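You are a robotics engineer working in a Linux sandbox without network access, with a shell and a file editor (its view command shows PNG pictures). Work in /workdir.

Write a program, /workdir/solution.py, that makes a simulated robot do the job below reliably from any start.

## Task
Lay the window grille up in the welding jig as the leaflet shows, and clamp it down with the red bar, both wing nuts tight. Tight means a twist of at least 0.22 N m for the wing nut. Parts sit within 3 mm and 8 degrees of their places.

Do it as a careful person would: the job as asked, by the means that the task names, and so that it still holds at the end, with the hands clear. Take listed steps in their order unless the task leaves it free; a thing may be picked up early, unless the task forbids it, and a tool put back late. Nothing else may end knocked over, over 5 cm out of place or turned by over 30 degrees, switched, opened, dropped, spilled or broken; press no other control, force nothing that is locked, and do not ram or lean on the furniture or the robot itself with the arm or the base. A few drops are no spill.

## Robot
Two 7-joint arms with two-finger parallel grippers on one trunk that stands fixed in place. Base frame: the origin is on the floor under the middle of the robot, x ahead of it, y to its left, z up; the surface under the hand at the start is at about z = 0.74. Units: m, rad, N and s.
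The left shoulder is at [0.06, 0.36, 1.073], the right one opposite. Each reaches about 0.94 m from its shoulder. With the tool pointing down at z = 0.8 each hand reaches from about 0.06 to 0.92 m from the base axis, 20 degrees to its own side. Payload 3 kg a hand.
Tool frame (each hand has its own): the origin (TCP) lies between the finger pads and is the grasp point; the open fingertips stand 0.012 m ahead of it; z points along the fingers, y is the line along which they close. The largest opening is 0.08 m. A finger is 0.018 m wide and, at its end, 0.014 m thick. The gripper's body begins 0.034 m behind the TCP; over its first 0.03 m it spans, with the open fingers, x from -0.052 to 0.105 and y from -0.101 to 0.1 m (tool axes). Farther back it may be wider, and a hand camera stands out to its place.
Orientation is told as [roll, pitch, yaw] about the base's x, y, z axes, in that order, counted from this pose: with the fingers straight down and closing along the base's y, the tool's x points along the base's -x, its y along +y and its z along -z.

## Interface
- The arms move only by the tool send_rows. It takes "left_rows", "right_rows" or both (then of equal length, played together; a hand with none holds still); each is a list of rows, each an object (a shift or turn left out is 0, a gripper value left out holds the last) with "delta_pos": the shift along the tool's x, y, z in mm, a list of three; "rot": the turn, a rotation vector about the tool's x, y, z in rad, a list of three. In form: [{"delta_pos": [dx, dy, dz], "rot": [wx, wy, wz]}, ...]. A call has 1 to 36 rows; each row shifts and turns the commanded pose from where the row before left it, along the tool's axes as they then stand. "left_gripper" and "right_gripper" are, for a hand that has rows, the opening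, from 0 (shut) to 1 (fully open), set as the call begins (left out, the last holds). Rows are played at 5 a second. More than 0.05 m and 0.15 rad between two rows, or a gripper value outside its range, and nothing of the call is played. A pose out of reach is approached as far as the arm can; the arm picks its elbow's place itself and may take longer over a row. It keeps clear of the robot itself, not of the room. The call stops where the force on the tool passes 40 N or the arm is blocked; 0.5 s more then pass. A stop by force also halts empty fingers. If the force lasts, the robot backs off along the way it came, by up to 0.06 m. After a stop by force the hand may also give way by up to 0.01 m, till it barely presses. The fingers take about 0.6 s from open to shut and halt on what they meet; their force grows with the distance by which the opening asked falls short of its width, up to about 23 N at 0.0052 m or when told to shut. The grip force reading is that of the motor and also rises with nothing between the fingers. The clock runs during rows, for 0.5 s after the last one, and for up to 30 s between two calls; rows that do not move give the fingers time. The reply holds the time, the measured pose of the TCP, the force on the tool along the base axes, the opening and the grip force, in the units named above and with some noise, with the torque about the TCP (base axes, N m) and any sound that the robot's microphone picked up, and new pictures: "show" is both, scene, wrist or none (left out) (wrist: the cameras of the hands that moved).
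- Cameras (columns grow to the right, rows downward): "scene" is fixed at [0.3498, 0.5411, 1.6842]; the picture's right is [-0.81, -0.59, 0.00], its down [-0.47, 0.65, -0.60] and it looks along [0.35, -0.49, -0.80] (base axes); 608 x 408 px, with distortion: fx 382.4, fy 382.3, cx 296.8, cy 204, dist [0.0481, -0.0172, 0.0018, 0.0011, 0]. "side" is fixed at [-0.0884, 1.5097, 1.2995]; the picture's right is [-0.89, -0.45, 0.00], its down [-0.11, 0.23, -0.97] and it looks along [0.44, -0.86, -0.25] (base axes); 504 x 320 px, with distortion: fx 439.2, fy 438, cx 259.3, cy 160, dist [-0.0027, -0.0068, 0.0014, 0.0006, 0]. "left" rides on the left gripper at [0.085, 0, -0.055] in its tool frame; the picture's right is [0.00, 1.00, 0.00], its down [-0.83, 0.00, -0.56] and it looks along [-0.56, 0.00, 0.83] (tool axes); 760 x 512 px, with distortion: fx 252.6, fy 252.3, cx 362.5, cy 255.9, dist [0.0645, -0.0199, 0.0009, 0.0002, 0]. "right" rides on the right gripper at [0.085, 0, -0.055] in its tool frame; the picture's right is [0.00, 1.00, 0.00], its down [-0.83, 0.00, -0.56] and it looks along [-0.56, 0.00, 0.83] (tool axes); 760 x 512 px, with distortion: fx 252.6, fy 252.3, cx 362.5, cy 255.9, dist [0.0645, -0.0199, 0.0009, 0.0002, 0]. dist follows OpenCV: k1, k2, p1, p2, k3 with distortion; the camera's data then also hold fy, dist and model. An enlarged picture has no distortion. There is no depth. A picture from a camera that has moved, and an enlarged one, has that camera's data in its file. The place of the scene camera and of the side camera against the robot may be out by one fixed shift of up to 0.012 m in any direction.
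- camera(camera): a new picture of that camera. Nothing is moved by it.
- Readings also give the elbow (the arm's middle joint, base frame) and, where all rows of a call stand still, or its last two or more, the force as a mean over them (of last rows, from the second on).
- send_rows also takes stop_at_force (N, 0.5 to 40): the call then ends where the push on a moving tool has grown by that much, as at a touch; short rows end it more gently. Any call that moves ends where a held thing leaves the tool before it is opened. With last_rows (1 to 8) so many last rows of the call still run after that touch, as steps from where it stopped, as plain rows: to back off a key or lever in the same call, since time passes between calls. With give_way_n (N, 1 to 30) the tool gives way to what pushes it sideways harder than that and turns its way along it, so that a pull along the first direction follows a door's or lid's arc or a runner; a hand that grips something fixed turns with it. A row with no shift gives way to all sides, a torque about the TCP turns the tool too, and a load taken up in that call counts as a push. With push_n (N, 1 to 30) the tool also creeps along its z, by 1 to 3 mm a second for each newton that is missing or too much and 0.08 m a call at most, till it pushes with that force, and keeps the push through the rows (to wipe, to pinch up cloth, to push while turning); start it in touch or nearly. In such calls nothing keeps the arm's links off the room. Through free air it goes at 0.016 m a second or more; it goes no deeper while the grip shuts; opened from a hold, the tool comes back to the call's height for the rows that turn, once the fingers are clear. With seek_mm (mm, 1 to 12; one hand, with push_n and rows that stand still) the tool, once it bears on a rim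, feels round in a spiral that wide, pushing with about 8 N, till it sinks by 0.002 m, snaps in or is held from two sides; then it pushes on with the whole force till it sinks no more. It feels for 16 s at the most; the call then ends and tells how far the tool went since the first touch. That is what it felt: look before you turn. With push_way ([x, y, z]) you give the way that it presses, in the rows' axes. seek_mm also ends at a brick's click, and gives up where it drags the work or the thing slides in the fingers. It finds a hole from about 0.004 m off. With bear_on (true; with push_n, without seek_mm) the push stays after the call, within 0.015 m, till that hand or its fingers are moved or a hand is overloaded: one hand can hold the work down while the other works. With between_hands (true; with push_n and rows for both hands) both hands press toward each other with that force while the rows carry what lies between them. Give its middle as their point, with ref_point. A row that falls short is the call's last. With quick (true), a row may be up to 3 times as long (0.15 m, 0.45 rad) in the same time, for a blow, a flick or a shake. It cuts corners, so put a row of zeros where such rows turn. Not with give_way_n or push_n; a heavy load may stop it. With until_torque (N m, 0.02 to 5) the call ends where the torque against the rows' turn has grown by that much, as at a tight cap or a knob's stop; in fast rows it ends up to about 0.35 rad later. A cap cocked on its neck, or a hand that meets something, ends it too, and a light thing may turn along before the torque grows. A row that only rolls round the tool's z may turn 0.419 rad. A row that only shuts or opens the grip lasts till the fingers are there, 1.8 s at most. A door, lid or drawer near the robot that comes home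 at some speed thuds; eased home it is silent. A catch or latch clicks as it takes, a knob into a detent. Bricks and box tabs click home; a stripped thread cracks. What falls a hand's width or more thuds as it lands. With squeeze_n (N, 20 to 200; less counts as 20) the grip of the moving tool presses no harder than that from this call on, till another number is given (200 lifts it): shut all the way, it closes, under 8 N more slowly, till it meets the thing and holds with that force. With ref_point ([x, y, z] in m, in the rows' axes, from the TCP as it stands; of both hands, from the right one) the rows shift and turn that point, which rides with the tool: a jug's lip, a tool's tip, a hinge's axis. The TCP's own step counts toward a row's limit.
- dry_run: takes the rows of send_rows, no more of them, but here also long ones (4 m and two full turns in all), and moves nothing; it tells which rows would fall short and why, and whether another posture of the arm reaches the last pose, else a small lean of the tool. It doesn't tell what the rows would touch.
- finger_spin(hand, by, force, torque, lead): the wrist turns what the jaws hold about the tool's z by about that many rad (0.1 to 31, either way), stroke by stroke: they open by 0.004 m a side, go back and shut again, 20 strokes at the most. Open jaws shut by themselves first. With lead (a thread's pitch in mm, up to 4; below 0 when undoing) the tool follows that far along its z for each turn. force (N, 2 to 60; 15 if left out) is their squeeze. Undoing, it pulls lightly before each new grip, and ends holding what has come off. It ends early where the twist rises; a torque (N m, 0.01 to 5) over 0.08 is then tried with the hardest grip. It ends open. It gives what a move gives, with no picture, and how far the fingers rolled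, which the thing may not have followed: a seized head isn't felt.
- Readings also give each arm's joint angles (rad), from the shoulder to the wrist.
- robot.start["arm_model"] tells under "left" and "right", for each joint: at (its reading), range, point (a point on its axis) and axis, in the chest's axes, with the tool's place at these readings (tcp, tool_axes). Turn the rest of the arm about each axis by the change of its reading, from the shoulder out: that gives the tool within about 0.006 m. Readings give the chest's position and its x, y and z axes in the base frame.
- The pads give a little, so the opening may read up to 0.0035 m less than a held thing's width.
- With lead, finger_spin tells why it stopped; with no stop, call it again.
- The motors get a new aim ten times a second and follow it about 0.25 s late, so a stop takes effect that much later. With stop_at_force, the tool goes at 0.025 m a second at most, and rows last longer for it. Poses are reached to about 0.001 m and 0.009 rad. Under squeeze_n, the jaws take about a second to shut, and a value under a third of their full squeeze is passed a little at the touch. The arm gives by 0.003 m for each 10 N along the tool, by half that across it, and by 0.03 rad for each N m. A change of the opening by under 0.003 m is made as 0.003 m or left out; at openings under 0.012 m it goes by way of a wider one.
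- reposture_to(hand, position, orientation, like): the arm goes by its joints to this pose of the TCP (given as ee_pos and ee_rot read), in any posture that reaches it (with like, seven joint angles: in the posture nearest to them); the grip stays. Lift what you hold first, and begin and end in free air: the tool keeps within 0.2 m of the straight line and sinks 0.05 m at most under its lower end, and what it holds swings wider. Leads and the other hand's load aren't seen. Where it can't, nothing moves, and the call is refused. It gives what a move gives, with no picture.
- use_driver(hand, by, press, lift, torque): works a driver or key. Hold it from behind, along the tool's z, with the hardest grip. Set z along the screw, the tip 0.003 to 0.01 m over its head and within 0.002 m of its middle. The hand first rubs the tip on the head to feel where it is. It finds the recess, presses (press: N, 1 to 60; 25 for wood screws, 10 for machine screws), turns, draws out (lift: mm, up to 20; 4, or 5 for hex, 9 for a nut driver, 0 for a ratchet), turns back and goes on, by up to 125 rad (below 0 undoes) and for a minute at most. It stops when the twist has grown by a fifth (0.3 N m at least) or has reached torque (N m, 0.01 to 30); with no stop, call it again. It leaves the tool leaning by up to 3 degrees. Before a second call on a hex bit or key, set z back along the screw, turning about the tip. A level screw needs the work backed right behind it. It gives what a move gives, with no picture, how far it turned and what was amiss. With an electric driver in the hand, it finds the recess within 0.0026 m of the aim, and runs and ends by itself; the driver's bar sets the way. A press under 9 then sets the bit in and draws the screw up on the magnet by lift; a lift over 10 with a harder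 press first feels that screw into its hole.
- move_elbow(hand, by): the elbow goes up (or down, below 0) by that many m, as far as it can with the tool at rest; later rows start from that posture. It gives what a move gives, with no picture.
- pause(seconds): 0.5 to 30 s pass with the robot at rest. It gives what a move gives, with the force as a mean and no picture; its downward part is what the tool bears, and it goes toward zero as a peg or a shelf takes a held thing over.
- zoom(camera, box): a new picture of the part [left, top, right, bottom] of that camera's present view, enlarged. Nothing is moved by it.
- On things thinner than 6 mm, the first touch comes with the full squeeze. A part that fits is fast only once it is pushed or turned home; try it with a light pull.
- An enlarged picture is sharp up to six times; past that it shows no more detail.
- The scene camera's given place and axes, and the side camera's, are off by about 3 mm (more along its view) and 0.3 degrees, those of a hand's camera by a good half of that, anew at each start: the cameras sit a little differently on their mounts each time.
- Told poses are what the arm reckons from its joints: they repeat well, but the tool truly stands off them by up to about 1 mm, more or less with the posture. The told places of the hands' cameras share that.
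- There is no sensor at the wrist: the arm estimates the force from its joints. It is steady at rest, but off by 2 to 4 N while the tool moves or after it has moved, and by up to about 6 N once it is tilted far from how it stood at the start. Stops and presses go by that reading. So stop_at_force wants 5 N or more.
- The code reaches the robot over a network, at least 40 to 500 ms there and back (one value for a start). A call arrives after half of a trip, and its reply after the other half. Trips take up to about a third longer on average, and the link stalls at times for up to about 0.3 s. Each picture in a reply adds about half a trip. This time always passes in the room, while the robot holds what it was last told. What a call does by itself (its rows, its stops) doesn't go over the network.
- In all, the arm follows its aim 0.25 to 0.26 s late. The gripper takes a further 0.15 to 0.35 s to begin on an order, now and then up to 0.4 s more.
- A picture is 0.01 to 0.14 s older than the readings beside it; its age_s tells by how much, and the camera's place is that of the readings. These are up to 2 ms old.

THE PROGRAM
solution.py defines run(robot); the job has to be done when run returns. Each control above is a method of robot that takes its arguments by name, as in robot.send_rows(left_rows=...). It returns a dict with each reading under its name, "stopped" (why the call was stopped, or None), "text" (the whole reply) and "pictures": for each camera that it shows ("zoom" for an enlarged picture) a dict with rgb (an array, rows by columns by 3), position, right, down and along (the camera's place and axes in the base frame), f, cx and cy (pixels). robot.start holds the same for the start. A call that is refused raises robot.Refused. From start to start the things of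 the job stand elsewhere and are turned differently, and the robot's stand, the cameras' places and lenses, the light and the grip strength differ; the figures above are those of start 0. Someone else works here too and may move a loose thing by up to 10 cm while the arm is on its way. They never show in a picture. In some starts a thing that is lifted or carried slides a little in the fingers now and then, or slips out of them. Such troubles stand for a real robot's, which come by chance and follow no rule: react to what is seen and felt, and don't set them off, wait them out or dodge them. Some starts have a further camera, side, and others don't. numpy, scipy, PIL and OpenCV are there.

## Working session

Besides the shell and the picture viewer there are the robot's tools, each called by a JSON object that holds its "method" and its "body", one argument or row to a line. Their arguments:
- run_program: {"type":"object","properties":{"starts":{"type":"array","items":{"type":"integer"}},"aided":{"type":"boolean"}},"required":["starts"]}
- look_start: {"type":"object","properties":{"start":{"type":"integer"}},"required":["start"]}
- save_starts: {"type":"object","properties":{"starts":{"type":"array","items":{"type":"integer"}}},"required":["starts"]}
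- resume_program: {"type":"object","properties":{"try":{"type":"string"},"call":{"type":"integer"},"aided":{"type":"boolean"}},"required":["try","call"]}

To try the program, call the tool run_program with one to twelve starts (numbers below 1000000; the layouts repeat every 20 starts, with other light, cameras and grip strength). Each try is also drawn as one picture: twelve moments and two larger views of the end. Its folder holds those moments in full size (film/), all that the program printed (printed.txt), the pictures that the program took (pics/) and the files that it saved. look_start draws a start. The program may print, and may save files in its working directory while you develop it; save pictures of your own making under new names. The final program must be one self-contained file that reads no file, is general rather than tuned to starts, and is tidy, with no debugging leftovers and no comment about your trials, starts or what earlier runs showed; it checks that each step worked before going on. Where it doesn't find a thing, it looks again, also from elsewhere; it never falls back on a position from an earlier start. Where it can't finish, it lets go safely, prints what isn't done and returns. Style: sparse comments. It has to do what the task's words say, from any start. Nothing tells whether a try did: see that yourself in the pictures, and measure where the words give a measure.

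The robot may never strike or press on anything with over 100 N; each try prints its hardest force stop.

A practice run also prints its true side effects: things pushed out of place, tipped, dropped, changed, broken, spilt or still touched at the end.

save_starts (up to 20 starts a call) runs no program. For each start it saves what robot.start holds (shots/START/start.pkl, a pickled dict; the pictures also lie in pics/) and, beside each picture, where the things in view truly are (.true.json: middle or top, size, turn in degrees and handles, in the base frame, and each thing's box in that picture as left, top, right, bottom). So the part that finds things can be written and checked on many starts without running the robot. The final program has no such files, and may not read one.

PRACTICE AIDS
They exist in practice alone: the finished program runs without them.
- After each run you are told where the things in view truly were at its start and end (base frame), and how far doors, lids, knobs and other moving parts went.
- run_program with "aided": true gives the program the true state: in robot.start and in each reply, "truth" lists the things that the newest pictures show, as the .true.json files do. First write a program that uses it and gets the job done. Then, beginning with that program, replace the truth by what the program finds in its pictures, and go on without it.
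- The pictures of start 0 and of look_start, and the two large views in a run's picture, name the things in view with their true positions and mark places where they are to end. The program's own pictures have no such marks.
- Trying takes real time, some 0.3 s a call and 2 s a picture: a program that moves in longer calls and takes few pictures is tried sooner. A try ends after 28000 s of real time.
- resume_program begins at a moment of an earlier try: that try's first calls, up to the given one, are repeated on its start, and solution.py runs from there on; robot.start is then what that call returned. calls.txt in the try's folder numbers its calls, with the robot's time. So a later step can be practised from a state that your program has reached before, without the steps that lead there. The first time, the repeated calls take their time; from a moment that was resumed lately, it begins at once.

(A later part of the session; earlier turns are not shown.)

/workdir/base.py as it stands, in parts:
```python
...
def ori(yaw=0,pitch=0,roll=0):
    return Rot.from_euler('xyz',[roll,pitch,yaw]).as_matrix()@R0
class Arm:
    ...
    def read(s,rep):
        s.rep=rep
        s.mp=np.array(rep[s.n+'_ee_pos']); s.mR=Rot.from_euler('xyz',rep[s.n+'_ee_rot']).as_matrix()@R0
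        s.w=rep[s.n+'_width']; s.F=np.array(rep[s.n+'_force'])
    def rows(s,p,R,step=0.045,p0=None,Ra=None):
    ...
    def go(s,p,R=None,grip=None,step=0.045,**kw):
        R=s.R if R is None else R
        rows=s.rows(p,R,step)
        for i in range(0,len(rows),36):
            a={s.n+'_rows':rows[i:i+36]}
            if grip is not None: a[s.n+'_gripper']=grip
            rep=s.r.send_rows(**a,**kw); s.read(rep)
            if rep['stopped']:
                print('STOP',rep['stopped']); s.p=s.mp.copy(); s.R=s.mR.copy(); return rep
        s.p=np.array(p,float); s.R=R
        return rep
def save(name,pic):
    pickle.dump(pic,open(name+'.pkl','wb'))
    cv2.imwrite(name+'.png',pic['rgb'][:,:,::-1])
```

```bash
cd /workdir && ls -R runs | head -60 && cut -c1-400 runs/002_start6/printed.txt | head -70; cat runs/002_start6/calls.txt | cut -c1-200
```

```text
runs:
002_start6

runs/002_start6:
calls.txt
film
film.png
jig.pkl
jig.png
jigz.pkl
jigz.png
leaf.pkl
leaf.png
leaf2.pkl
leaf2.png
leaf3_0.pkl
leaf3_0.png
pics
printed.txt
scene.pkl
scene.png
solution.py

runs/002_start6/film:
00_0s.png
01_0s.png
02_2s.png
03_2s.png
04_2s.png
05_2s.png
06_9s.png
07_9s.png
08_9s.png
09_9s.png
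10_10s.png
11_10s.png

runs/002_start6/pics:
000_left.json
000_left.png
000_right.json
000_right.png
000_scene.json
000_scene.png
000_side.json
000_side.png
002_scene.json
002_scene.png
003_zoom.json
003_zoom.png
004_right.json
004_right.png
005_zoom.json
005_zoom.png
006_right.json
006_right.png
008_zoom.json
008_zoom.png
[{'name': 'long rail', 'centre': [0.775, 0.351, 0.756], 'size': [0.012, 0.219, 0.012], 'yaw': -90.0, 'tilt': 0, 'foot_top_z': [0.75, 0.762]}, {'name': 'long rail', 'centre': [0.775, 0.387, 0.756], 'size': [0.012, 0.219, 0.012], 'yaw': -90.0, 'tilt': 0, 'foot_top_z': [0.75, 0.762]}, {'name': 'plain bar', 'centre': [0.775, 0.279, 0.756], 'size': [0.012, 0.168, 0.012], 'yaw': -90.0, 'tilt': 0, 'foot_
time: 2.1
left_ee_pos: [0.4499, 0.45, 1.0505]
left_ee_rot: [-0.004, 0.002, -0.004]
left_force: [-0.9, -0.7, -0.1]
left_torque: [0.05, -0.1, -0.15]
left_width: 0.0799
left_grasp_force: 0.1
left_joint angles: [0.045, -0.442, -0.262, 2.564, -0.127, 1.011, -0.127]
left_elbow: [-0.0019, 0.384, 1.3931]
right_ee_pos: [0.5422, -0.3452, 1.0741]
right_ee_rot: [0.0, 0.0, 0.002]
right_force: [1.0, -0.2, 0.1]
right_torque: [-0.05, 0.08, 0.07]
right_width: 0.0799
right_grasp_force: 0.0
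right_joint angles: [0.031, -0.195, -0.002, 2.283, 0.0, 1.054, 0.03]
right_elbow: [0.0801, -0.3593, 1.3988]
left joints allow a turn about the tool's z of: [4.189, -3.142]
chest position: [0.0003, -0.0003, 1.0733]
chest axes: [[1.0, 0.0001, -0.0001], [-0.0001, 1.0, 0.0002], [0.0001, -0.0002, 1.0]]
taken ['stopped', 'text', 'taken', 'truth', 'pictures']
{'position': array([0.1575, 0.6504, 1.4955]), 'right': array([-0.731 , -0.6824,  0.    ]), 'down': array([-0.4388,  0.4701, -0.7658]), 'along': array([ 0.5226, -0.5598, -0.643 ]), 'f': 1085.0, 'cx': 511.7, 'cy': 376.6, 'age_s': 0.048, 'rgb': (410, 608, 3)} 2.05 times; it has an f, cx and cy of its own
time: 6.3
left_ee_pos: [0.4503, 0.45, 1.0505]
left_ee_rot: [0.0, 0.002, -0.002]
left_force: [-1.0, 0.8, 0.6]
left_torque: [0.0, -0.08, -0.07]
left_width: 0.0799
left_grasp_force: 0.0
left_joint angles: [0.044, -0.438, -0.258, 2.562, -0.129, 1.011, -0.124]
left_elbow: [-0.0011, 0.3838, 1.393]
right_ee_pos: [0.7, -0.002, 1.0012]
right_ee_rot: [0.0, -0.501, 0.002]
right_force: [-0.3, -0.4, 1.7]
right_torque: [-0.02, 0.02, 0.13]
right_width: 0.0799
right_grasp_force: 0.1
right_joint angles: [0.426, 0.463, 0.117, 1.745, -0.569, 0.562, 0.948]
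right_elbow: [0.2508, -0.2631, 1.319]
right joints allow a turn about the tool's z of: [1.92, -4.887]
chest position: [0.0002, -0.0001, 1.0733]
chest axes: [[1.0, 0.0, 0.0], [0.0, 1.0, 0.0], [0.0, 0.0, 1.0]]
{'position': array([ 0.5999, -0.002 ,  1.0076]), 'right': array([-2.1e-03,  1.0e+00,  2.0e-04]), 'down': array([4.559e-01, 8.000e-04, 8.900e-01]), 'along': array([ 0.89  ,  0.002 , -0.4559]), 'f': 569.0, 'cx': 374.6, 'cy': 344.8, 'age_s': 0.042, 'rgb': (511, 760, 3)}
time: 9.3
left_ee_pos: [0.4503, 0.45, 1.0505]
left_ee_rot: [0.0, 0.002, -0.002]
left_force: [-2.5, -0.4, 0.1]
left_torque: [0.11, -0.24, -0.07]
left_width: 0.0799
left_grasp_force: 0.1
left_joint angles: [0.044, -0.438, -0.258, 2.562, -0.129, 1.011, -0.124]
left_elbow: [-0.0011, 0.3838, 1.393]
right_ee_pos: [0.7001, 0.0, 0.9208]
right_ee_rot: [0.0, 0.0, 0.002]
right_force: [0.2, 1.0, 0.9]
right_torque: [-0.03, 0.05, 0.08]
right_width: 0.0799
right_grasp_force: 0.1
right_joint angles: [0.311, 0.757, 0.278, 1.361, -0.218, 1.051, 0.621]
right_elbow: [0.315, -0.255, 1.248]
right joints allow a turn about the tool's z of: [1.571, -4.538]
chest position: [0.0002, -0.0001, 1.0733]
chest axes: [[1.0, 0.0, 0.0], [0.0, 1.0, 0.0], [0.0, 0.0, 1.0]]
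[{'name': 'long rail', 'centre': [0.775, 0.351, 0.756], 'size': [0.012, 0.219, 0.012], 'yaw': -90.0, 'tilt': 0, 'foot_top_z': [0.75, 0.762]}, {'name': 'long rail', 'centre': [0.775, 0.387, 0.756], 'size': [0.012, 0.219, 0.012], 'yaw': -90.0, 'tilt': 0, 'foot_top_z': [0.75, 0.762]}, {'name': 'plain bar', 'centre': [0.775, 0.279, 0.756], 'size': [0.012, 0.168, 0.012], 'yaw': -90.0, 'tilt': 0, 'foot_
1 2.1 s send_rows
2 2.4 s camera
3 2.8 s zoom
4 6.3 s send_rows
5 6.8 s zoom
6 9.3 s send_rows
7 9.7 s zoom
```

View /workdir/runs/002_start6/leaf.png

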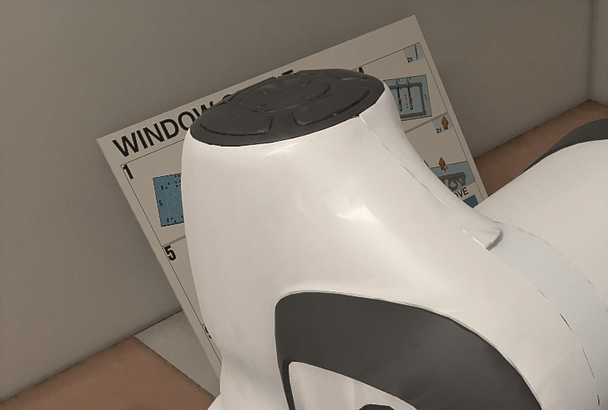

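View /workdir/runs/002_start6/leaf2.png

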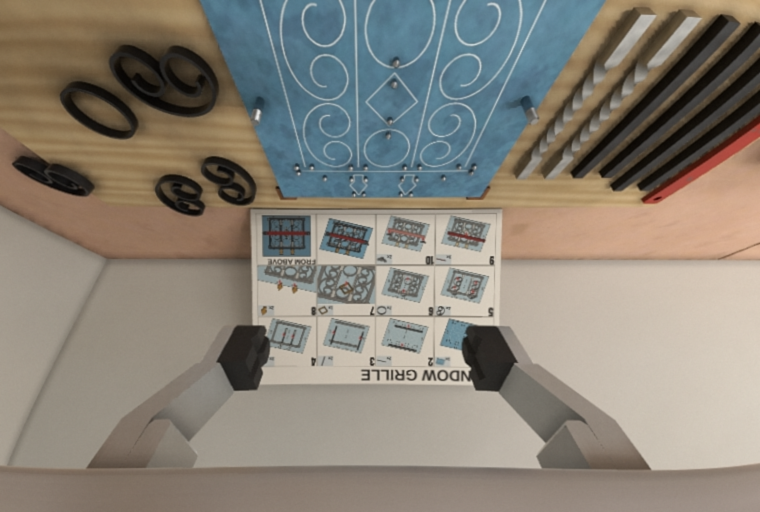

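View /workdir/runs/002_start6/jigz.png

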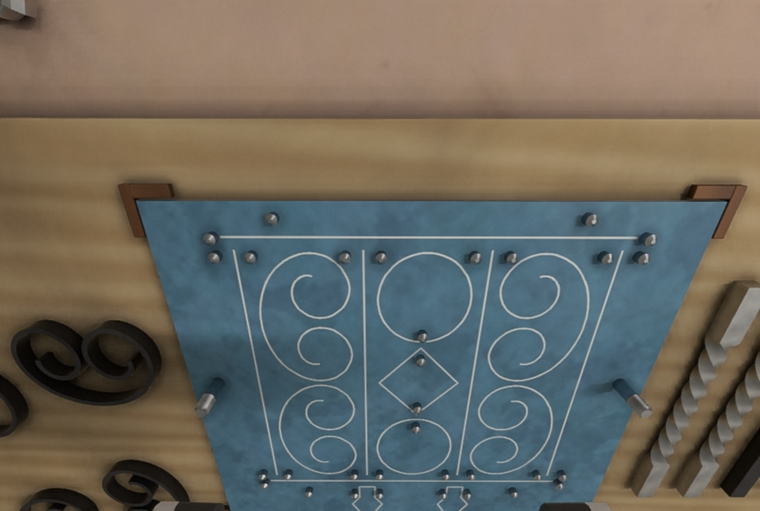

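```bash
cd /workdir && cat base.py > solution.py && cat >> solution.py <<'EOF'
def run(robot):
    L=Arm(robot,'left'); R=Arm(robot,'right')
    rep=L.go([0.45,0.45,1.05],ori())
    rep=R.go([0.70,0.05,1.0],ori(0,-0.62),show='wrist'); save('leaf2',rep['pictures']['right'])
    rep=R.go([0.78,0.05,1.0],ori(0,-0.62),show='wrist'); save('leaf3',rep['pictures']['right'])
    k=0
    for y0 in (135,205,275):
      for x0 in (205,355):
        rep=robot.zoom(camera='right',box=[x0,y0,x0+160,y0+100]); save(f'leaf_{k}',rep['pictures']['zoom']); k+=1
    rep=R.go([0.70,0.05,0.95],ori(0,0.0))
    rep=R.go([0.80,0.05,0.88],ori(0,0.4),show='wrist'); print(rep['text']); save('jig',rep['pictures']['right'])
    rep=robot.zoom(camera='right',box=[130,0,600,400]); save('jigz',rep['pictures']['zoom'])
    rep=R.go([0.86,0.05,0.90],ori(0,0.0),show='wrist'); print(rep['text']); save('jig2',rep['pictures']['right'])
    rep=robot.zoom(camera='right',box=[180,0,550,260]); save('jigz2',rep['pictures']['zoom'])
    rep=R.go([0.80,-0.25,0.92],ori(0,0.0),show='wrist'); print(rep['text']); save('parts',rep['pictures']['right'])
    rep=robot.zoom(camera='right',box=[180,50,550,300]); save('partsz',rep['pictures']['zoom'])
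    rep=R.go([0.62,-0.25,0.90],ori(0,0.0),show='wrist'); print(rep['text']); save('parts2',rep['pictures']['right'])
    rep=robot.zoom(camera='right',box=[180,0,550,260]); save('partsz2',rep['pictures']['zoom'])
EOF
```

```text
(no output)
```

{"method": "run_program", "body": {
  "starts": [6],
  "aided": true
}}

```text
start 6: the program ran to its end; ended at 20 s after 18 calls; force stops 0; side effects: none; picture: runs/003_start6/film.png
truly, at the start (base frame, m): long rail middle [0.775, 0.351, 0.756], turned -90.0 degrees; long rail middle [0.775, 0.387, 0.756], turned -90.0 degrees; plain bar middle [0.775, 0.279, 0.756], turned -90.0 degrees; plain bar middle [0.775, 0.315, 0.756], turned -90.0 degrees; twisted bar middle [0.775, 0.207, 0.756], turned -90.0 degrees; twisted bar middle [0.775, 0.243, 0.756], turned -90.0 degrees; iron scroll middle [0.873, -0.185, 0.756], turned -90.0 degrees; iron scroll middle [0.901, -0.273, 0.756], turned 66.0 degrees; iron scroll middle [0.87, -0.415, 0.754], turned 174.0 degrees; iron scroll middle [0.744, -0.182, 0.756], turned 180.0 degrees; iron ring middle [0.773, -0.271, 0.756], turned -90.0 degrees; iron ring middle [0.74, -0.415, 0.753], turned 167.0 degrees; brass diamond middle [0.547, -0.401, 0.746], turned 30.0 degrees; brass spear tip middle [0.479, -0.284, 0.746], turned -57.0 degrees; brass spear tip middle [0.603, -0.261, 0.751], turned -8.0 degrees; clamp bar middle [0.775, 0.427, 0.754], turned -90.0 degrees
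truly, at the end (base frame, m): long rail middle [0.775, 0.351, 0.756], turned -90.0 degrees; long rail middle [0.775, 0.387, 0.756], turned -90.0 degrees; plain bar middle [0.775, 0.279, 0.756], turned -90.0 degrees; plain bar middle [0.775, 0.315, 0.756], turned -90.0 degrees; twisted bar middle [0.775, 0.207, 0.756], turned -90.0 degrees; twisted bar middle [0.775, 0.243, 0.756], turned -90.0 degrees; iron scroll middle [0.873, -0.185, 0.756], turned -90.0 degrees; iron scroll middle [0.901, -0.273, 0.756], turned 66.0 degrees; iron scroll middle [0.87, -0.415, 0.754], turned 174.0 degrees; iron scroll middle [0.744, -0.182, 0.756], turned 180.0 degrees; iron ring middle [0.773, -0.271, 0.756], turned -90.0 degrees; iron ring middle [0.74, -0.415, 0.753], turned 167.0 degrees; brass diamond middle [0.547, -0.401, 0.746], turned 30.0 degrees; brass spear tip middle [0.479, -0.284, 0.746], turned -57.0 degrees; brass spear tip middle [0.603, -0.261, 0.751], turned -8.0 degrees; clamp bar middle [0.775, 0.427, 0.754], turned -90.0 degrees
ht joints allow a turn about the tool's z of: [1.571, -4.189]
chest position: [0.0003, -0.0, 1.0733]
chest axes: [[1.0, -0.0001, -0.0001], [0.0001, 1.0, -0.0001], [0.0001, 0.0001, 1.0]]
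time: 14.2
left_ee_pos: [0.4503, 0.45, 1.0504]
left_ee_rot: [0.0, 0.002, -0.002]
left_force: [0.0, 1.9, 1.6]
left_torque: [-0.09, 0.04, -0.07]
left_width: 0.0799
left_grasp_force: 0.0
left_joint angles: [0.044, -0.44, -0.258, 2.562, -0.129, 1.011, -0.124]
left_elbow: [-0.0011, 0.384, 1.3929]
right_ee_pos: [0.7799, 0.0482, 0.9663]
right_ee_rot: [0.0, -0.282, -0.004]
right_force: [0.2, -0.5, 1.0]
right_torque: [0.03, 0.04, 0.11]
right_width: 0.0799
right_grasp_force: 0.1
right_joint angles: [0.436, 0.944, 0.192, 0.965, -0.353, 1.019, 0.689]
right_elbow: [0.328, -0.2171, 1.1929]
right joints allow a turn about the tool's z of: [1.571, -4.538]
chest position: [0.0002, -0.0002, 1.0733]
chest axes: [[1.0, 0.0, 0.0], [0.0, 1.0, 0.0001], [0.0, -0.0001, 1.0]]
time: 17.0
left_ee_pos: [0.4504, 0.4501, 1.0502]
left_ee_rot: [0.0, 0.002, -0.002]
left_force: [-1.3, -0.4, -0.5]
left_torque: [0.15, -0.07, 0.0]
left_width: 0.0799
left_grasp_force: 0.0
left_joint angles: [0.044, -0.44, -0.258, 2.562, -0.129, 1.011, -0.124]
left_elbow: [-0.0011, 0.384, 1.3929]
right_ee_pos: [0.7157, -0.2503, 0.9692]
right_ee_rot: [0.002, -0.288, -0.003]
right_force: [0.4, 0.6, 1.1]
right_torque: [-0.01, 0.13, 0.08]
right_width: 0.0799
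right_grasp_force: 0.1
right_joint angles: [-0.023, 0.351, 0.199, 1.969, -0.211, 0.553, 0.323]
right_elbow: [0.245, -0.3479, 1.3419]
right joints allow a turn about the tool's z of: [2.443, -4.363]
chest position: [0.0003, 0.0002, 1.0733]
chest axes: [[1.0, -0.0001, -0.0001], [0.0001, 1.0, -0.0003], [0.0001, 0.0003, 1.0]]
time: 19.4
left_ee_pos: [0.4506, 0.4497, 1.0502]
left_ee_rot: [0.0, 0.002, -0.002]
left_force: [-1.0, -1.1, -0.1]
left_torque: [0.23, -0.03, 0.01]
left_width: 0.0799
left_grasp_force: 0.0
left_joint angles: [0.044, -0.438, -0.258, 2.562, -0.129, 1.011, -0.124]
left_elbow: [-0.0011, 0.384, 1.3929]
right_ee_pos: [0.5484, -0.2501, 0.8984]
right_ee_rot: [0.0, -0.29, -0.003]
right_force: [0.3, -1.0, 2.1]
right_torque: [0.19, -0.04, 0.26]
right_width: 0.0799
right_grasp_force: 0.0
right_joint angles: [0.035, 0.101, 0.15, 2.567, -0.353, 0.201, 0.522]
right_elbow: [0.173, -0.3439, 1.379]
right joints allow a turn about the tool's z of: [1.571, -4.712]
chest position: [0.0003, -0.0001, 1.0733]
chest axes: [[1.0, -0.0001, -0.0001], [0.0001, 1.0, 0.0], [0.0001, 0.0, 1.0]]
```

```bash
cd /workdir && grep -v "^left\|^chest" runs/003_start6/printed.txt | head -16 | cut -c1-400; python3 -c "
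from PIL import Image
M=Image.new('RGB',(1520,1533))
for k in range(6):
    im=Image.open(f'runs/003_start6/leaf_{k}.png'); M.paste(im,((k%2)*760,(k//2)*511))
M.rotate(180).save('v/leaf.png')"
```

```text
time: 12.2
right_ee_pos: [0.7275, 0.0498, 0.9301]
right_ee_rot: [-0.002, 0.112, 0.0]
right_force: [0.7, 0.0, -0.4]
right_torque: [0.03, 0.01, 0.3]
right_width: 0.0799
right_grasp_force: 0.0
right_joint angles: [0.447, 1.215, 0.312, 0.494, -0.234, 1.55, 0.59]
right_elbow: [0.341, -0.1971, 1.11]
right hand out of reach, approached as far as the arm can: row 1 (row 1: the arm is stretched; short by 0.007 m and 0.017 rad)
right joints allow a turn about the tool's z of: [1.571, -4.189]
time: 14.2
right_ee_pos: [0.7799, 0.0482, 0.9663]
right_ee_rot: [0.0, -0.282, -0.004]
right_force: [0.2, -0.5, 1.0]
right_torque: [0.03, 0.04, 0.11]
```

View /workdir/v/leaf.png

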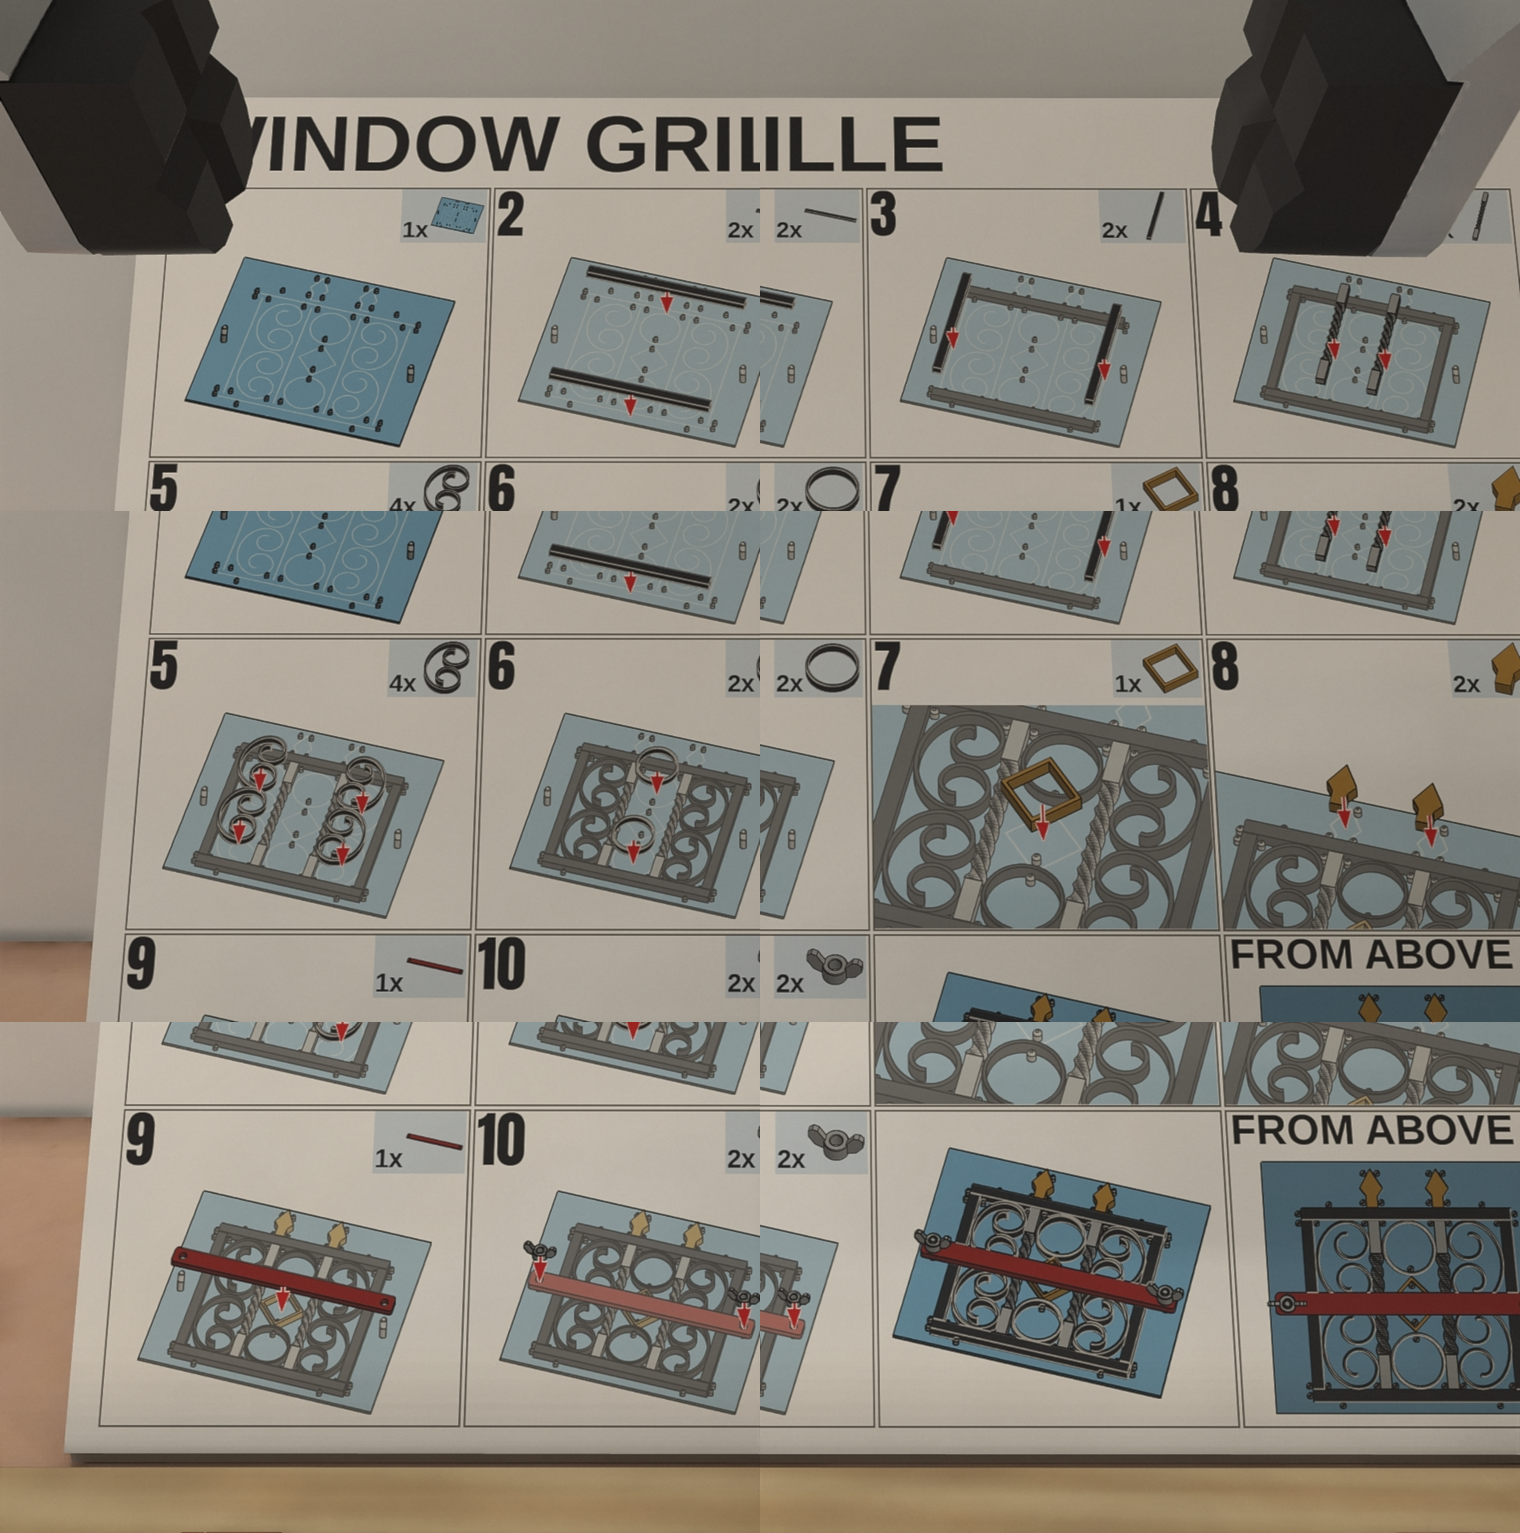

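```bash
cd /workdir
python3 -c "
import json,pickle,glob,numpy as np
from collections import Counter
for i in range(20):
    seen={}
    for f in glob.glob(f'shots/{i}/pics/*.true.json'):
        for t in json.load(open(f))['things']:
            seen[(t['name'],tuple(t['centre']))]=t
    c=Counter()
    nom={'twisted bar':[.157,.193],'plain bar':[.229,.265],'long rail':[.301,.337],'clamp bar':[.377]}
    for (n,p),t in seen.items():
        for y in nom.get(n,[]): c[(round(p[0],3),round(p[1]-y,3))]+=1
    j=c.most_common(1)[0][0]
    s=''
    for (n,p),t in sorted(seen.items()):
        r=min(np.hypot(p[0]-.06,p[1]-.36),np.hypot(p[0]-.06,p[1]+.36))
        if t['tilt'] or r>0.79 or (n in nom and (t['yaw']!=-90 or p[0]!=j[0])): s+=f' | {n.split()[-1] if n.split()[-1]!=\"bar\" else n.split()[0]} ({(p[0]-j[0])*1000:.0f},{(p[1]-j[1])*1000:.0f},{p[2]*1000-740:.0f}) y{t[\"yaw\"]:.0f} t{t[\"tilt\"]} r{r:.2f}'
    print(i,j,s)
"
```

```text
0 (0.725, 0.0)  | clamp (2,392,14) y83 t0 r0.67 | scroll (158,-419,16) y-45 t0 r0.83
1 (0.675, 0.1) 
2 (0.725, 0.0)  | scroll (164,-330,15) y29 t15 r0.83 | rail (-51,431,6) y-89 t0 r0.62 | rail (-38,318,16) y-89 t0 r0.63
3 (0.725, 0.0)  | diamond (-170,-154,13) y-83 t16 r0.54 | tip (-171,-443,12) y-56 t20 r0.50 | ring (-20,-467,13) y37 t15 r0.65 | scroll (169,-399,14) y79 t11 r0.83 | plain (85,264,16) y89 t0 r0.76 | twisted (35,159,16) y-96 t0 r0.73
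4 (0.675, 0.1)  | tip (-171,-323,12) y61 t22 r0.46 | scroll (144,-463,14) y-65 t14 r0.76 | plain (-28,264,16) y89 t0 r0.59 | plain (60,225,16) y-90 t0 r0.68
5 (0.675, 0.05)  | twisted (69,159,16) y-90 t0 r0.70
6 (0.775, 0.05)  | tip (-172,-311,11) y-8 t28 r0.55 | ring (-35,-465,13) y167 t16 r0.68 | scroll (95,-465,14) y174 t12 r0.81 | scroll (98,-235,16) y-90 t0 r0.83 | scroll (126,-323,16) y66 t0 r0.85
7 (0.725, 0.0)  | clamp (-79,423,4) y91 t0 r0.59 | scroll (166,-467,13) y-4 t11 r0.84 | scroll (169,-343,14) y-65 t11 r0.83
8 (0.675, 0.05)  | ring (3,-460,14) y-146 t18 r0.62 | rail (-101,337,16) y91 t0 r0.51
9 (0.775, 0.0)  | tip (-169,-376,11) y-16 t34 r0.55 | scroll (98,-235,16) y-90 t0 r0.82 | scroll (132,-463,14) y4 t12 r0.85 | scroll (137,-342,16) y128 t0 r0.85 | rail (-29,294,16) y95 t0 r0.69 | plain (25,419,6) y-90 t0 r0.74
10 (0.675, 0.05)  | scroll (146,-459,15) y-28 t13 r0.76
11 (0.675, 0.0)  | diamond (-167,-255,14) y-76 t18 r0.46 | ring (-37,-470,12) y-174 t14 r0.59 | rail (-33,420,6) y88 t0 r0.59
12 (0.725, 0.0)  | clamp (-79,391,14) y-92 t0 r0.59 | scroll (165,-406,15) y80 t13 r0.83
13 (0.725, 0.0)  | tip (-174,-304,10) y41 t28 r0.49 | ring (32,-461,14) y84 t18 r0.70 | scroll (163,-423,15) y126 t16 r0.83 | rail (-7,425,6) y92 t0 r0.66 | plain (64,270,16) y-92 t0 r0.73
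14 (0.675, 0.1)  | plain (98,268,16) y88 t0 r0.71
15 (0.725, -0.05)  | scroll (126,-317,16) y-88 t0 r0.79
16 (0.775, 0.05)  | tip (-167,-224,12) y-22 t41 r0.58 | scroll (98,-235,16) y-90 t0 r0.83 | scroll (120,-432,16) y134 t0 r0.84 | scroll (150,-321,16) y-96 t0 r0.87 | plain (92,263,16) y93 t0 r0.81
17 (0.675, 0.0)  | scroll (168,-455,12) y-22 t11 r0.79 | scroll (174,-315,13) y-94 t11 r0.79
18 (0.725, 0.05)  | plain (-28,266,16) y95 t0 r0.64
19 (0.725, 0.1)  | scroll (78,-465,14) y5 t12 r0.74 | scroll (98,-235,16) y-90 t0 r0.80
```

View /workdir/runs/003_start6/partsz2.png

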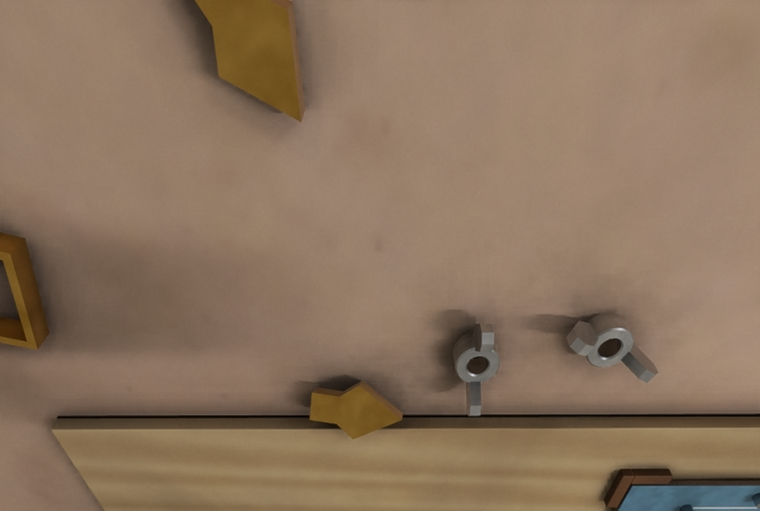

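View /workdir/runs/003_start6/jigz2.png

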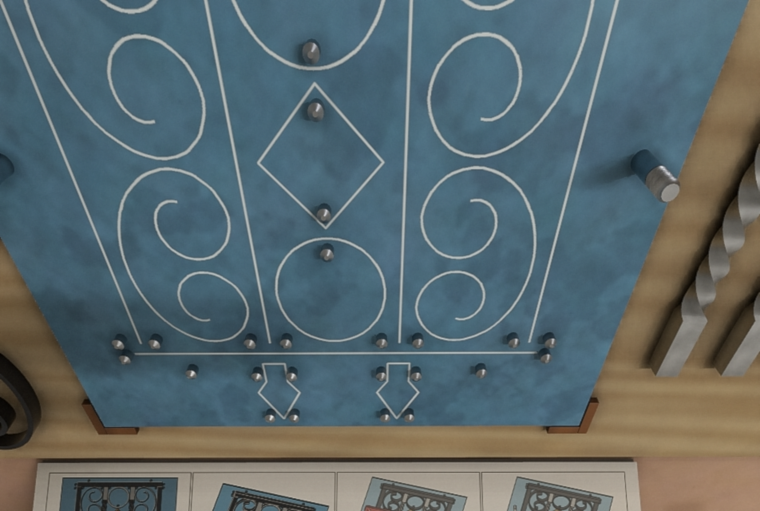

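```bash
cd /workdir
python3 - <<'EOF'
s=open('/workdir/base.py').read()
s=s.replace("""        rows=s.rows(p,R,step)
""","""        rows=s.rows(p,R,step)+[{},{}]
""").replace("""            if rep['stopped']:
                print('STOP',rep['stopped']);""","""            if rep['stopped'] or 'out of reach' in rep['text']:
                print('STOP',rep['stopped'],[l for l in rep['text'].split('\\n') if 'reach' in l]);""")
s+='''
def proj(pic,P):
    d=np.asarray(P,float)-pic['position']
    z=d@pic['along']; x=d@pic['right']/z; y=d@pic['down']/z
    if 'dist' in pic:
        k1,k2,p1,p2,k3=pic['dist']; r2=x*x+y*y; g=1+k1*r2+k2*r2*r2+k3*r2**3
        x,y=x*g+2*p1*x*y+p2*(r2+2*x*x), y*g+p1*(r2+2*y*y)+2*p2*x*y
    return np.stack([pic['cx']+pic['f']*x,pic['cy']+pic.get('fy',pic['f'])*y],-1)
def zoom_at(robot,cam,pic,P,k,name):
    u,v=proj(pic,P); H,W=pic['rgb'].shape[:2]; w,h=W/k/2,H/k/2
    u=np.clip(u,w,W-w); v=np.clip(v,h,H-h)
    z=robot.zoom(camera=cam,box=[int(u-w),int(v-h),int(u+w),int(v+h)])['pictures']['zoom']; save(name,z); return z
'''
open('/workdir/base.py','w').write(s)
EOF
cat base.py > solution.py && cat >> solution.py <<'EOF'
def run(robot):
    L=Arm(robot,'left'); R=Arm(robot,'right'); log={}
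    L.go([0.5,0.28,1.08],ori(-np.pi/2,-0.9))
    for name,yaw,g in [('side',0,1),('front',np.pi/2,1),('frontc',np.pi/2,0),('back',-np.pi/2,0.3)]:
        R.go([0.5,-0.1,0.9],ori(yaw),grip=g); R.go(R.p)
        pic=robot.camera(camera='left')['pictures']['left']
        zoom_at(robot,'left',pic,R.mp+[0,0,0.05],4,'g_'+name); log['g_'+name]=(R.mp,R.mR,R.w)
    L.go([0.5,0.10,0.98],ori(-np.pi/2,-0.9))
    for name,yaw,g in [('back',-np.pi/2,0.3),('side',0,0.3)]:
        R.go([0.5,-0.04,0.92],ori(yaw),grip=g); R.go(R.p)
        pic=robot.camera(camera='left')['pictures']['left']
        zoom_at(robot,'left',pic,R.mp+[0,0,0.025],6,'f_'+name); log['f_'+name]=(R.mp,R.mR,R.w)
    L.go([0.45,0.45,1.05],ori())
    J=np.array([0.675,0.0,0.756]); k=0
    for p,yaw,pitch in [([0.70,0,0.92],0,0),([0.69,0.06,0.92],np.pi/2,0),([0.62,-0.05,0.92],np.pi/2,0.4),([0.62,0,0.92],np.pi,0),([0.60,0,0.90],np.pi,0.5),([0.72,0,0.90],np.pi,0.5)]:
        R.go(p,ori(yaw,pitch),grip=1); R.go(R.p)
        pic=robot.camera(camera='right')['pictures']['right']; save(f'j{k}_w',pic); log[f'j{k}']=(R.mp,R.mR,R.w)
        for m,d in enumerate([(-.07,-.07),(-.07,.07),(.07,-.07),(.07,.07)]):
            zoom_at(robot,'right',pic,J+[*d,0],3,f'j{k}_{m}')
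        k+=1
    pickle.dump(log,open('log.pkl','wb'))
EOF
```

```text
(no output)
```

{"method": "run_program", "body": {
  "starts": [11],
  "aided": true
}}

```text
start 11: the program ran to its end; ended at 64 s after 69 calls; force stops 0; side effects: none; picture: runs/004_start11/film.png
truly, at the start (base frame, m): long rail middle [0.642, 0.42, 0.746], turned 88.0 degrees; long rail middle [0.675, 0.337, 0.756], turned -90.0 degrees; plain bar middle [0.675, 0.229, 0.756], turned -90.0 degrees; plain bar middle [0.675, 0.265, 0.756], turned -90.0 degrees; twisted bar middle [0.675, 0.157, 0.756], turned -90.0 degrees; twisted bar middle [0.675, 0.193, 0.756], turned -90.0 degrees; iron scroll middle [0.773, -0.235, 0.756], turned -90.0 degrees; iron scroll middle [0.773, -0.321, 0.756], turned -90.0 degrees; iron scroll middle [0.81, -0.417, 0.756], turned 163.0 degrees; iron scroll middle [0.659, -0.235, 0.756], turned -90.0 degrees; iron ring middle [0.673, -0.321, 0.756], turned -90.0 degrees; iron ring middle [0.638, -0.47, 0.752], turned -174.0 degrees; brass diamond middle [0.508, -0.255, 0.754], turned -76.0 degrees; brass spear tip middle [0.577, -0.23, 0.756], turned -178.0 degrees; brass spear tip middle [0.609, -0.365, 0.756], turned 73.0 degrees; clamp bar middle [0.675, 0.377, 0.754], turned -90.0 degrees
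truly, at the end (base frame, m): long rail middle [0.642, 0.42, 0.746], turned 88.0 degrees; long rail middle [0.675, 0.337, 0.756], turned -90.0 degrees; plain bar middle [0.675, 0.229, 0.756], turned -90.0 degrees; plain bar middle [0.675, 0.265, 0.756], turned -90.0 degrees; twisted bar middle [0.675, 0.157, 0.756], turned -90.0 degrees; twisted bar middle [0.675, 0.193, 0.756], turned -90.0 degrees; iron scroll middle [0.773, -0.235, 0.756], turned -90.0 degrees; iron scroll middle [0.773, -0.321, 0.756], turned -90.0 degrees; iron scroll middle [0.81, -0.417, 0.756], turned 163.0 degrees; iron scroll middle [0.659, -0.235, 0.756], turned -90.0 degrees; iron ring middle [0.673, -0.321, 0.756], turned -90.0 degrees; iron ring middle [0.638, -0.47, 0.752], turned -174.0 degrees; brass diamond middle [0.508, -0.255, 0.754], turned -76.0 degrees; brass spear tip middle [0.577, -0.23, 0.756], turned -178.0 degrees; brass spear tip middle [0.609, -0.365, 0.756], turned 73.0 degrees; clamp bar middle [0.675, 0.377, 0.754], turned -90.0 degrees
```

```bash
cd /workdir; cat runs/004_start11/printed.txt; cat > dev.py <<'EOF'
from base import *
def ld(p): return pickle.load(open(p if p.endswith('.pkl') else p+'.pkl','rb'))
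def rect(pic,o,a,b,ra,rb,res):
    u=np.arange(ra[0],ra[1],res); v=np.arange(rb[0],rb[1],res)
    P=np.array(o)+u[None,:,None]*np.array(a)+v[:,None,None]*np.array(b)
    uv=proj(pic,P).astype(np.float32)
    return cv2.remap(pic['rgb'],uv[...,0],uv[...,1],cv2.INTER_LINEAR)[:,:,::-1].copy()
def grid(im,ra,rb,res,st):
    ov=im.copy()
    for x in np.arange(np.ceil(ra[0]/st)*st,ra[1],st):
        c=int(round((x-ra[0])/res)); cv2.line(ov,(c,0),(c,im.shape[0]),(0,255,255),1)
    for y in np.arange(np.ceil(rb[0]/st)*st,rb[1],st):
        c=int(round((y-rb[0])/res)); cv2.line(ov,(0,c),(im.shape[1],c),(0,255,255),1)
    im=cv2.addWeighted(im,.75,ov,.25,0)
    for x in np.arange(np.ceil(ra[0]/st)*st,ra[1],st):
        c=int(round((x-ra[0])/res)); cv2.putText(im,f'{x*1000:.0f}',(c+1,10),0,.35,(255,0,0))
    for y in np.arange(np.ceil(rb[0]/st)*st,rb[1],st):
        c=int(round((y-rb[0])/res)); cv2.putText(im,f'{y*1000:.0f}',(0,c-1),0,.35,(255,0,0))
    return im
def gam(im,g=0.6): return (255*(im/255.)**g).astype(np.uint8)
EOF
python3 -c "
from dev import *
D='runs/004_start11/'; log=ld(D+'log'); out=[]
for n,ax in [('g_side',0),('g_back',1)]:
    p,R,w=log[n]; ra=(-.125,.125); rb=(-.15,.03)
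    out.append(grid(gam(rect(ld(D+n),p,R[:,ax],R[:,2],ra,rb,.0004)),ra,rb,.0004,.02))
o2=[]
for n,ax in [('f_side',0),('f_back',1)]:
    p,R,w=log[n]; ra=(-.05,.05); rb=(-.05,.02); print(w)
    o2.append(grid(gam(rect(ld(D+n),p+(R[:,1]*.015 if ax==0 else 0),R[:,ax],R[:,2],ra,rb,.00016)),ra,rb,.00016,.005))
a=np.hstack(out); b=np.hstack(o2); cv2.imwrite('v/a.png',np.vstack([a[:,:1250],b[:,:1250]]))
"
```

```text
0.0239
0.0239
```

View /workdir/v/a.png

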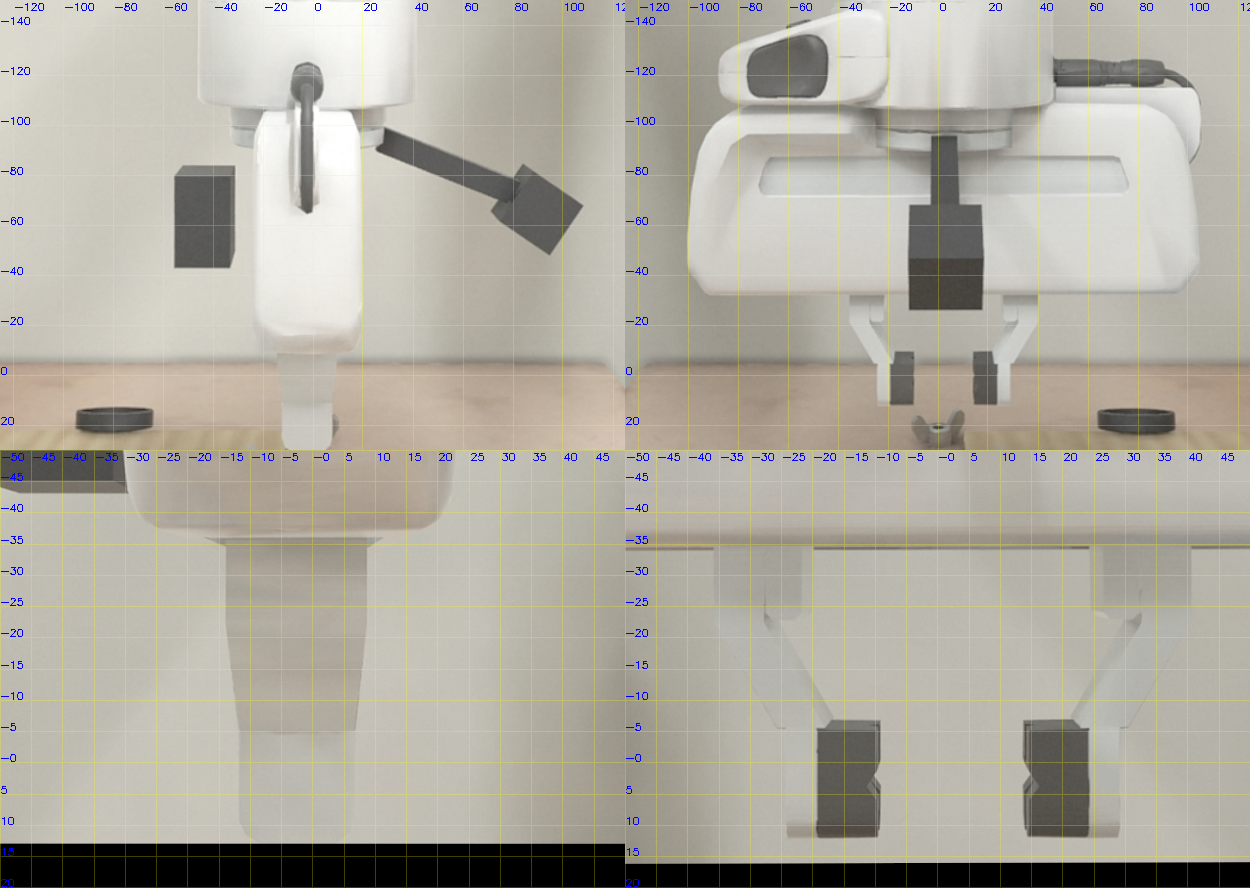

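```bash
cd /workdir
python3 -c "
from dev import *
D='runs/004_start11/'
ra=(-.17,.17); rb=(-.17,.17); res=.0003
for k in [4]:
    acc=0;wt=0
    for m in range(4):
        im=rect(ld(D+f'j{k}_{m}'),[.675,0,.756],[1,0,0],[0,1,0],ra,rb,res).astype(float)
        w=cv2.erode((im.sum(2)>0).astype(np.uint8),np.ones((5,5)))[...,None]; acc=acc+im*w; wt=wt+w
    cv2.imwrite('v/a.png',grid((acc/np.maximum(wt,1)).astype(np.uint8),ra,rb,res,.02))
"
```

```text
(no output)
```

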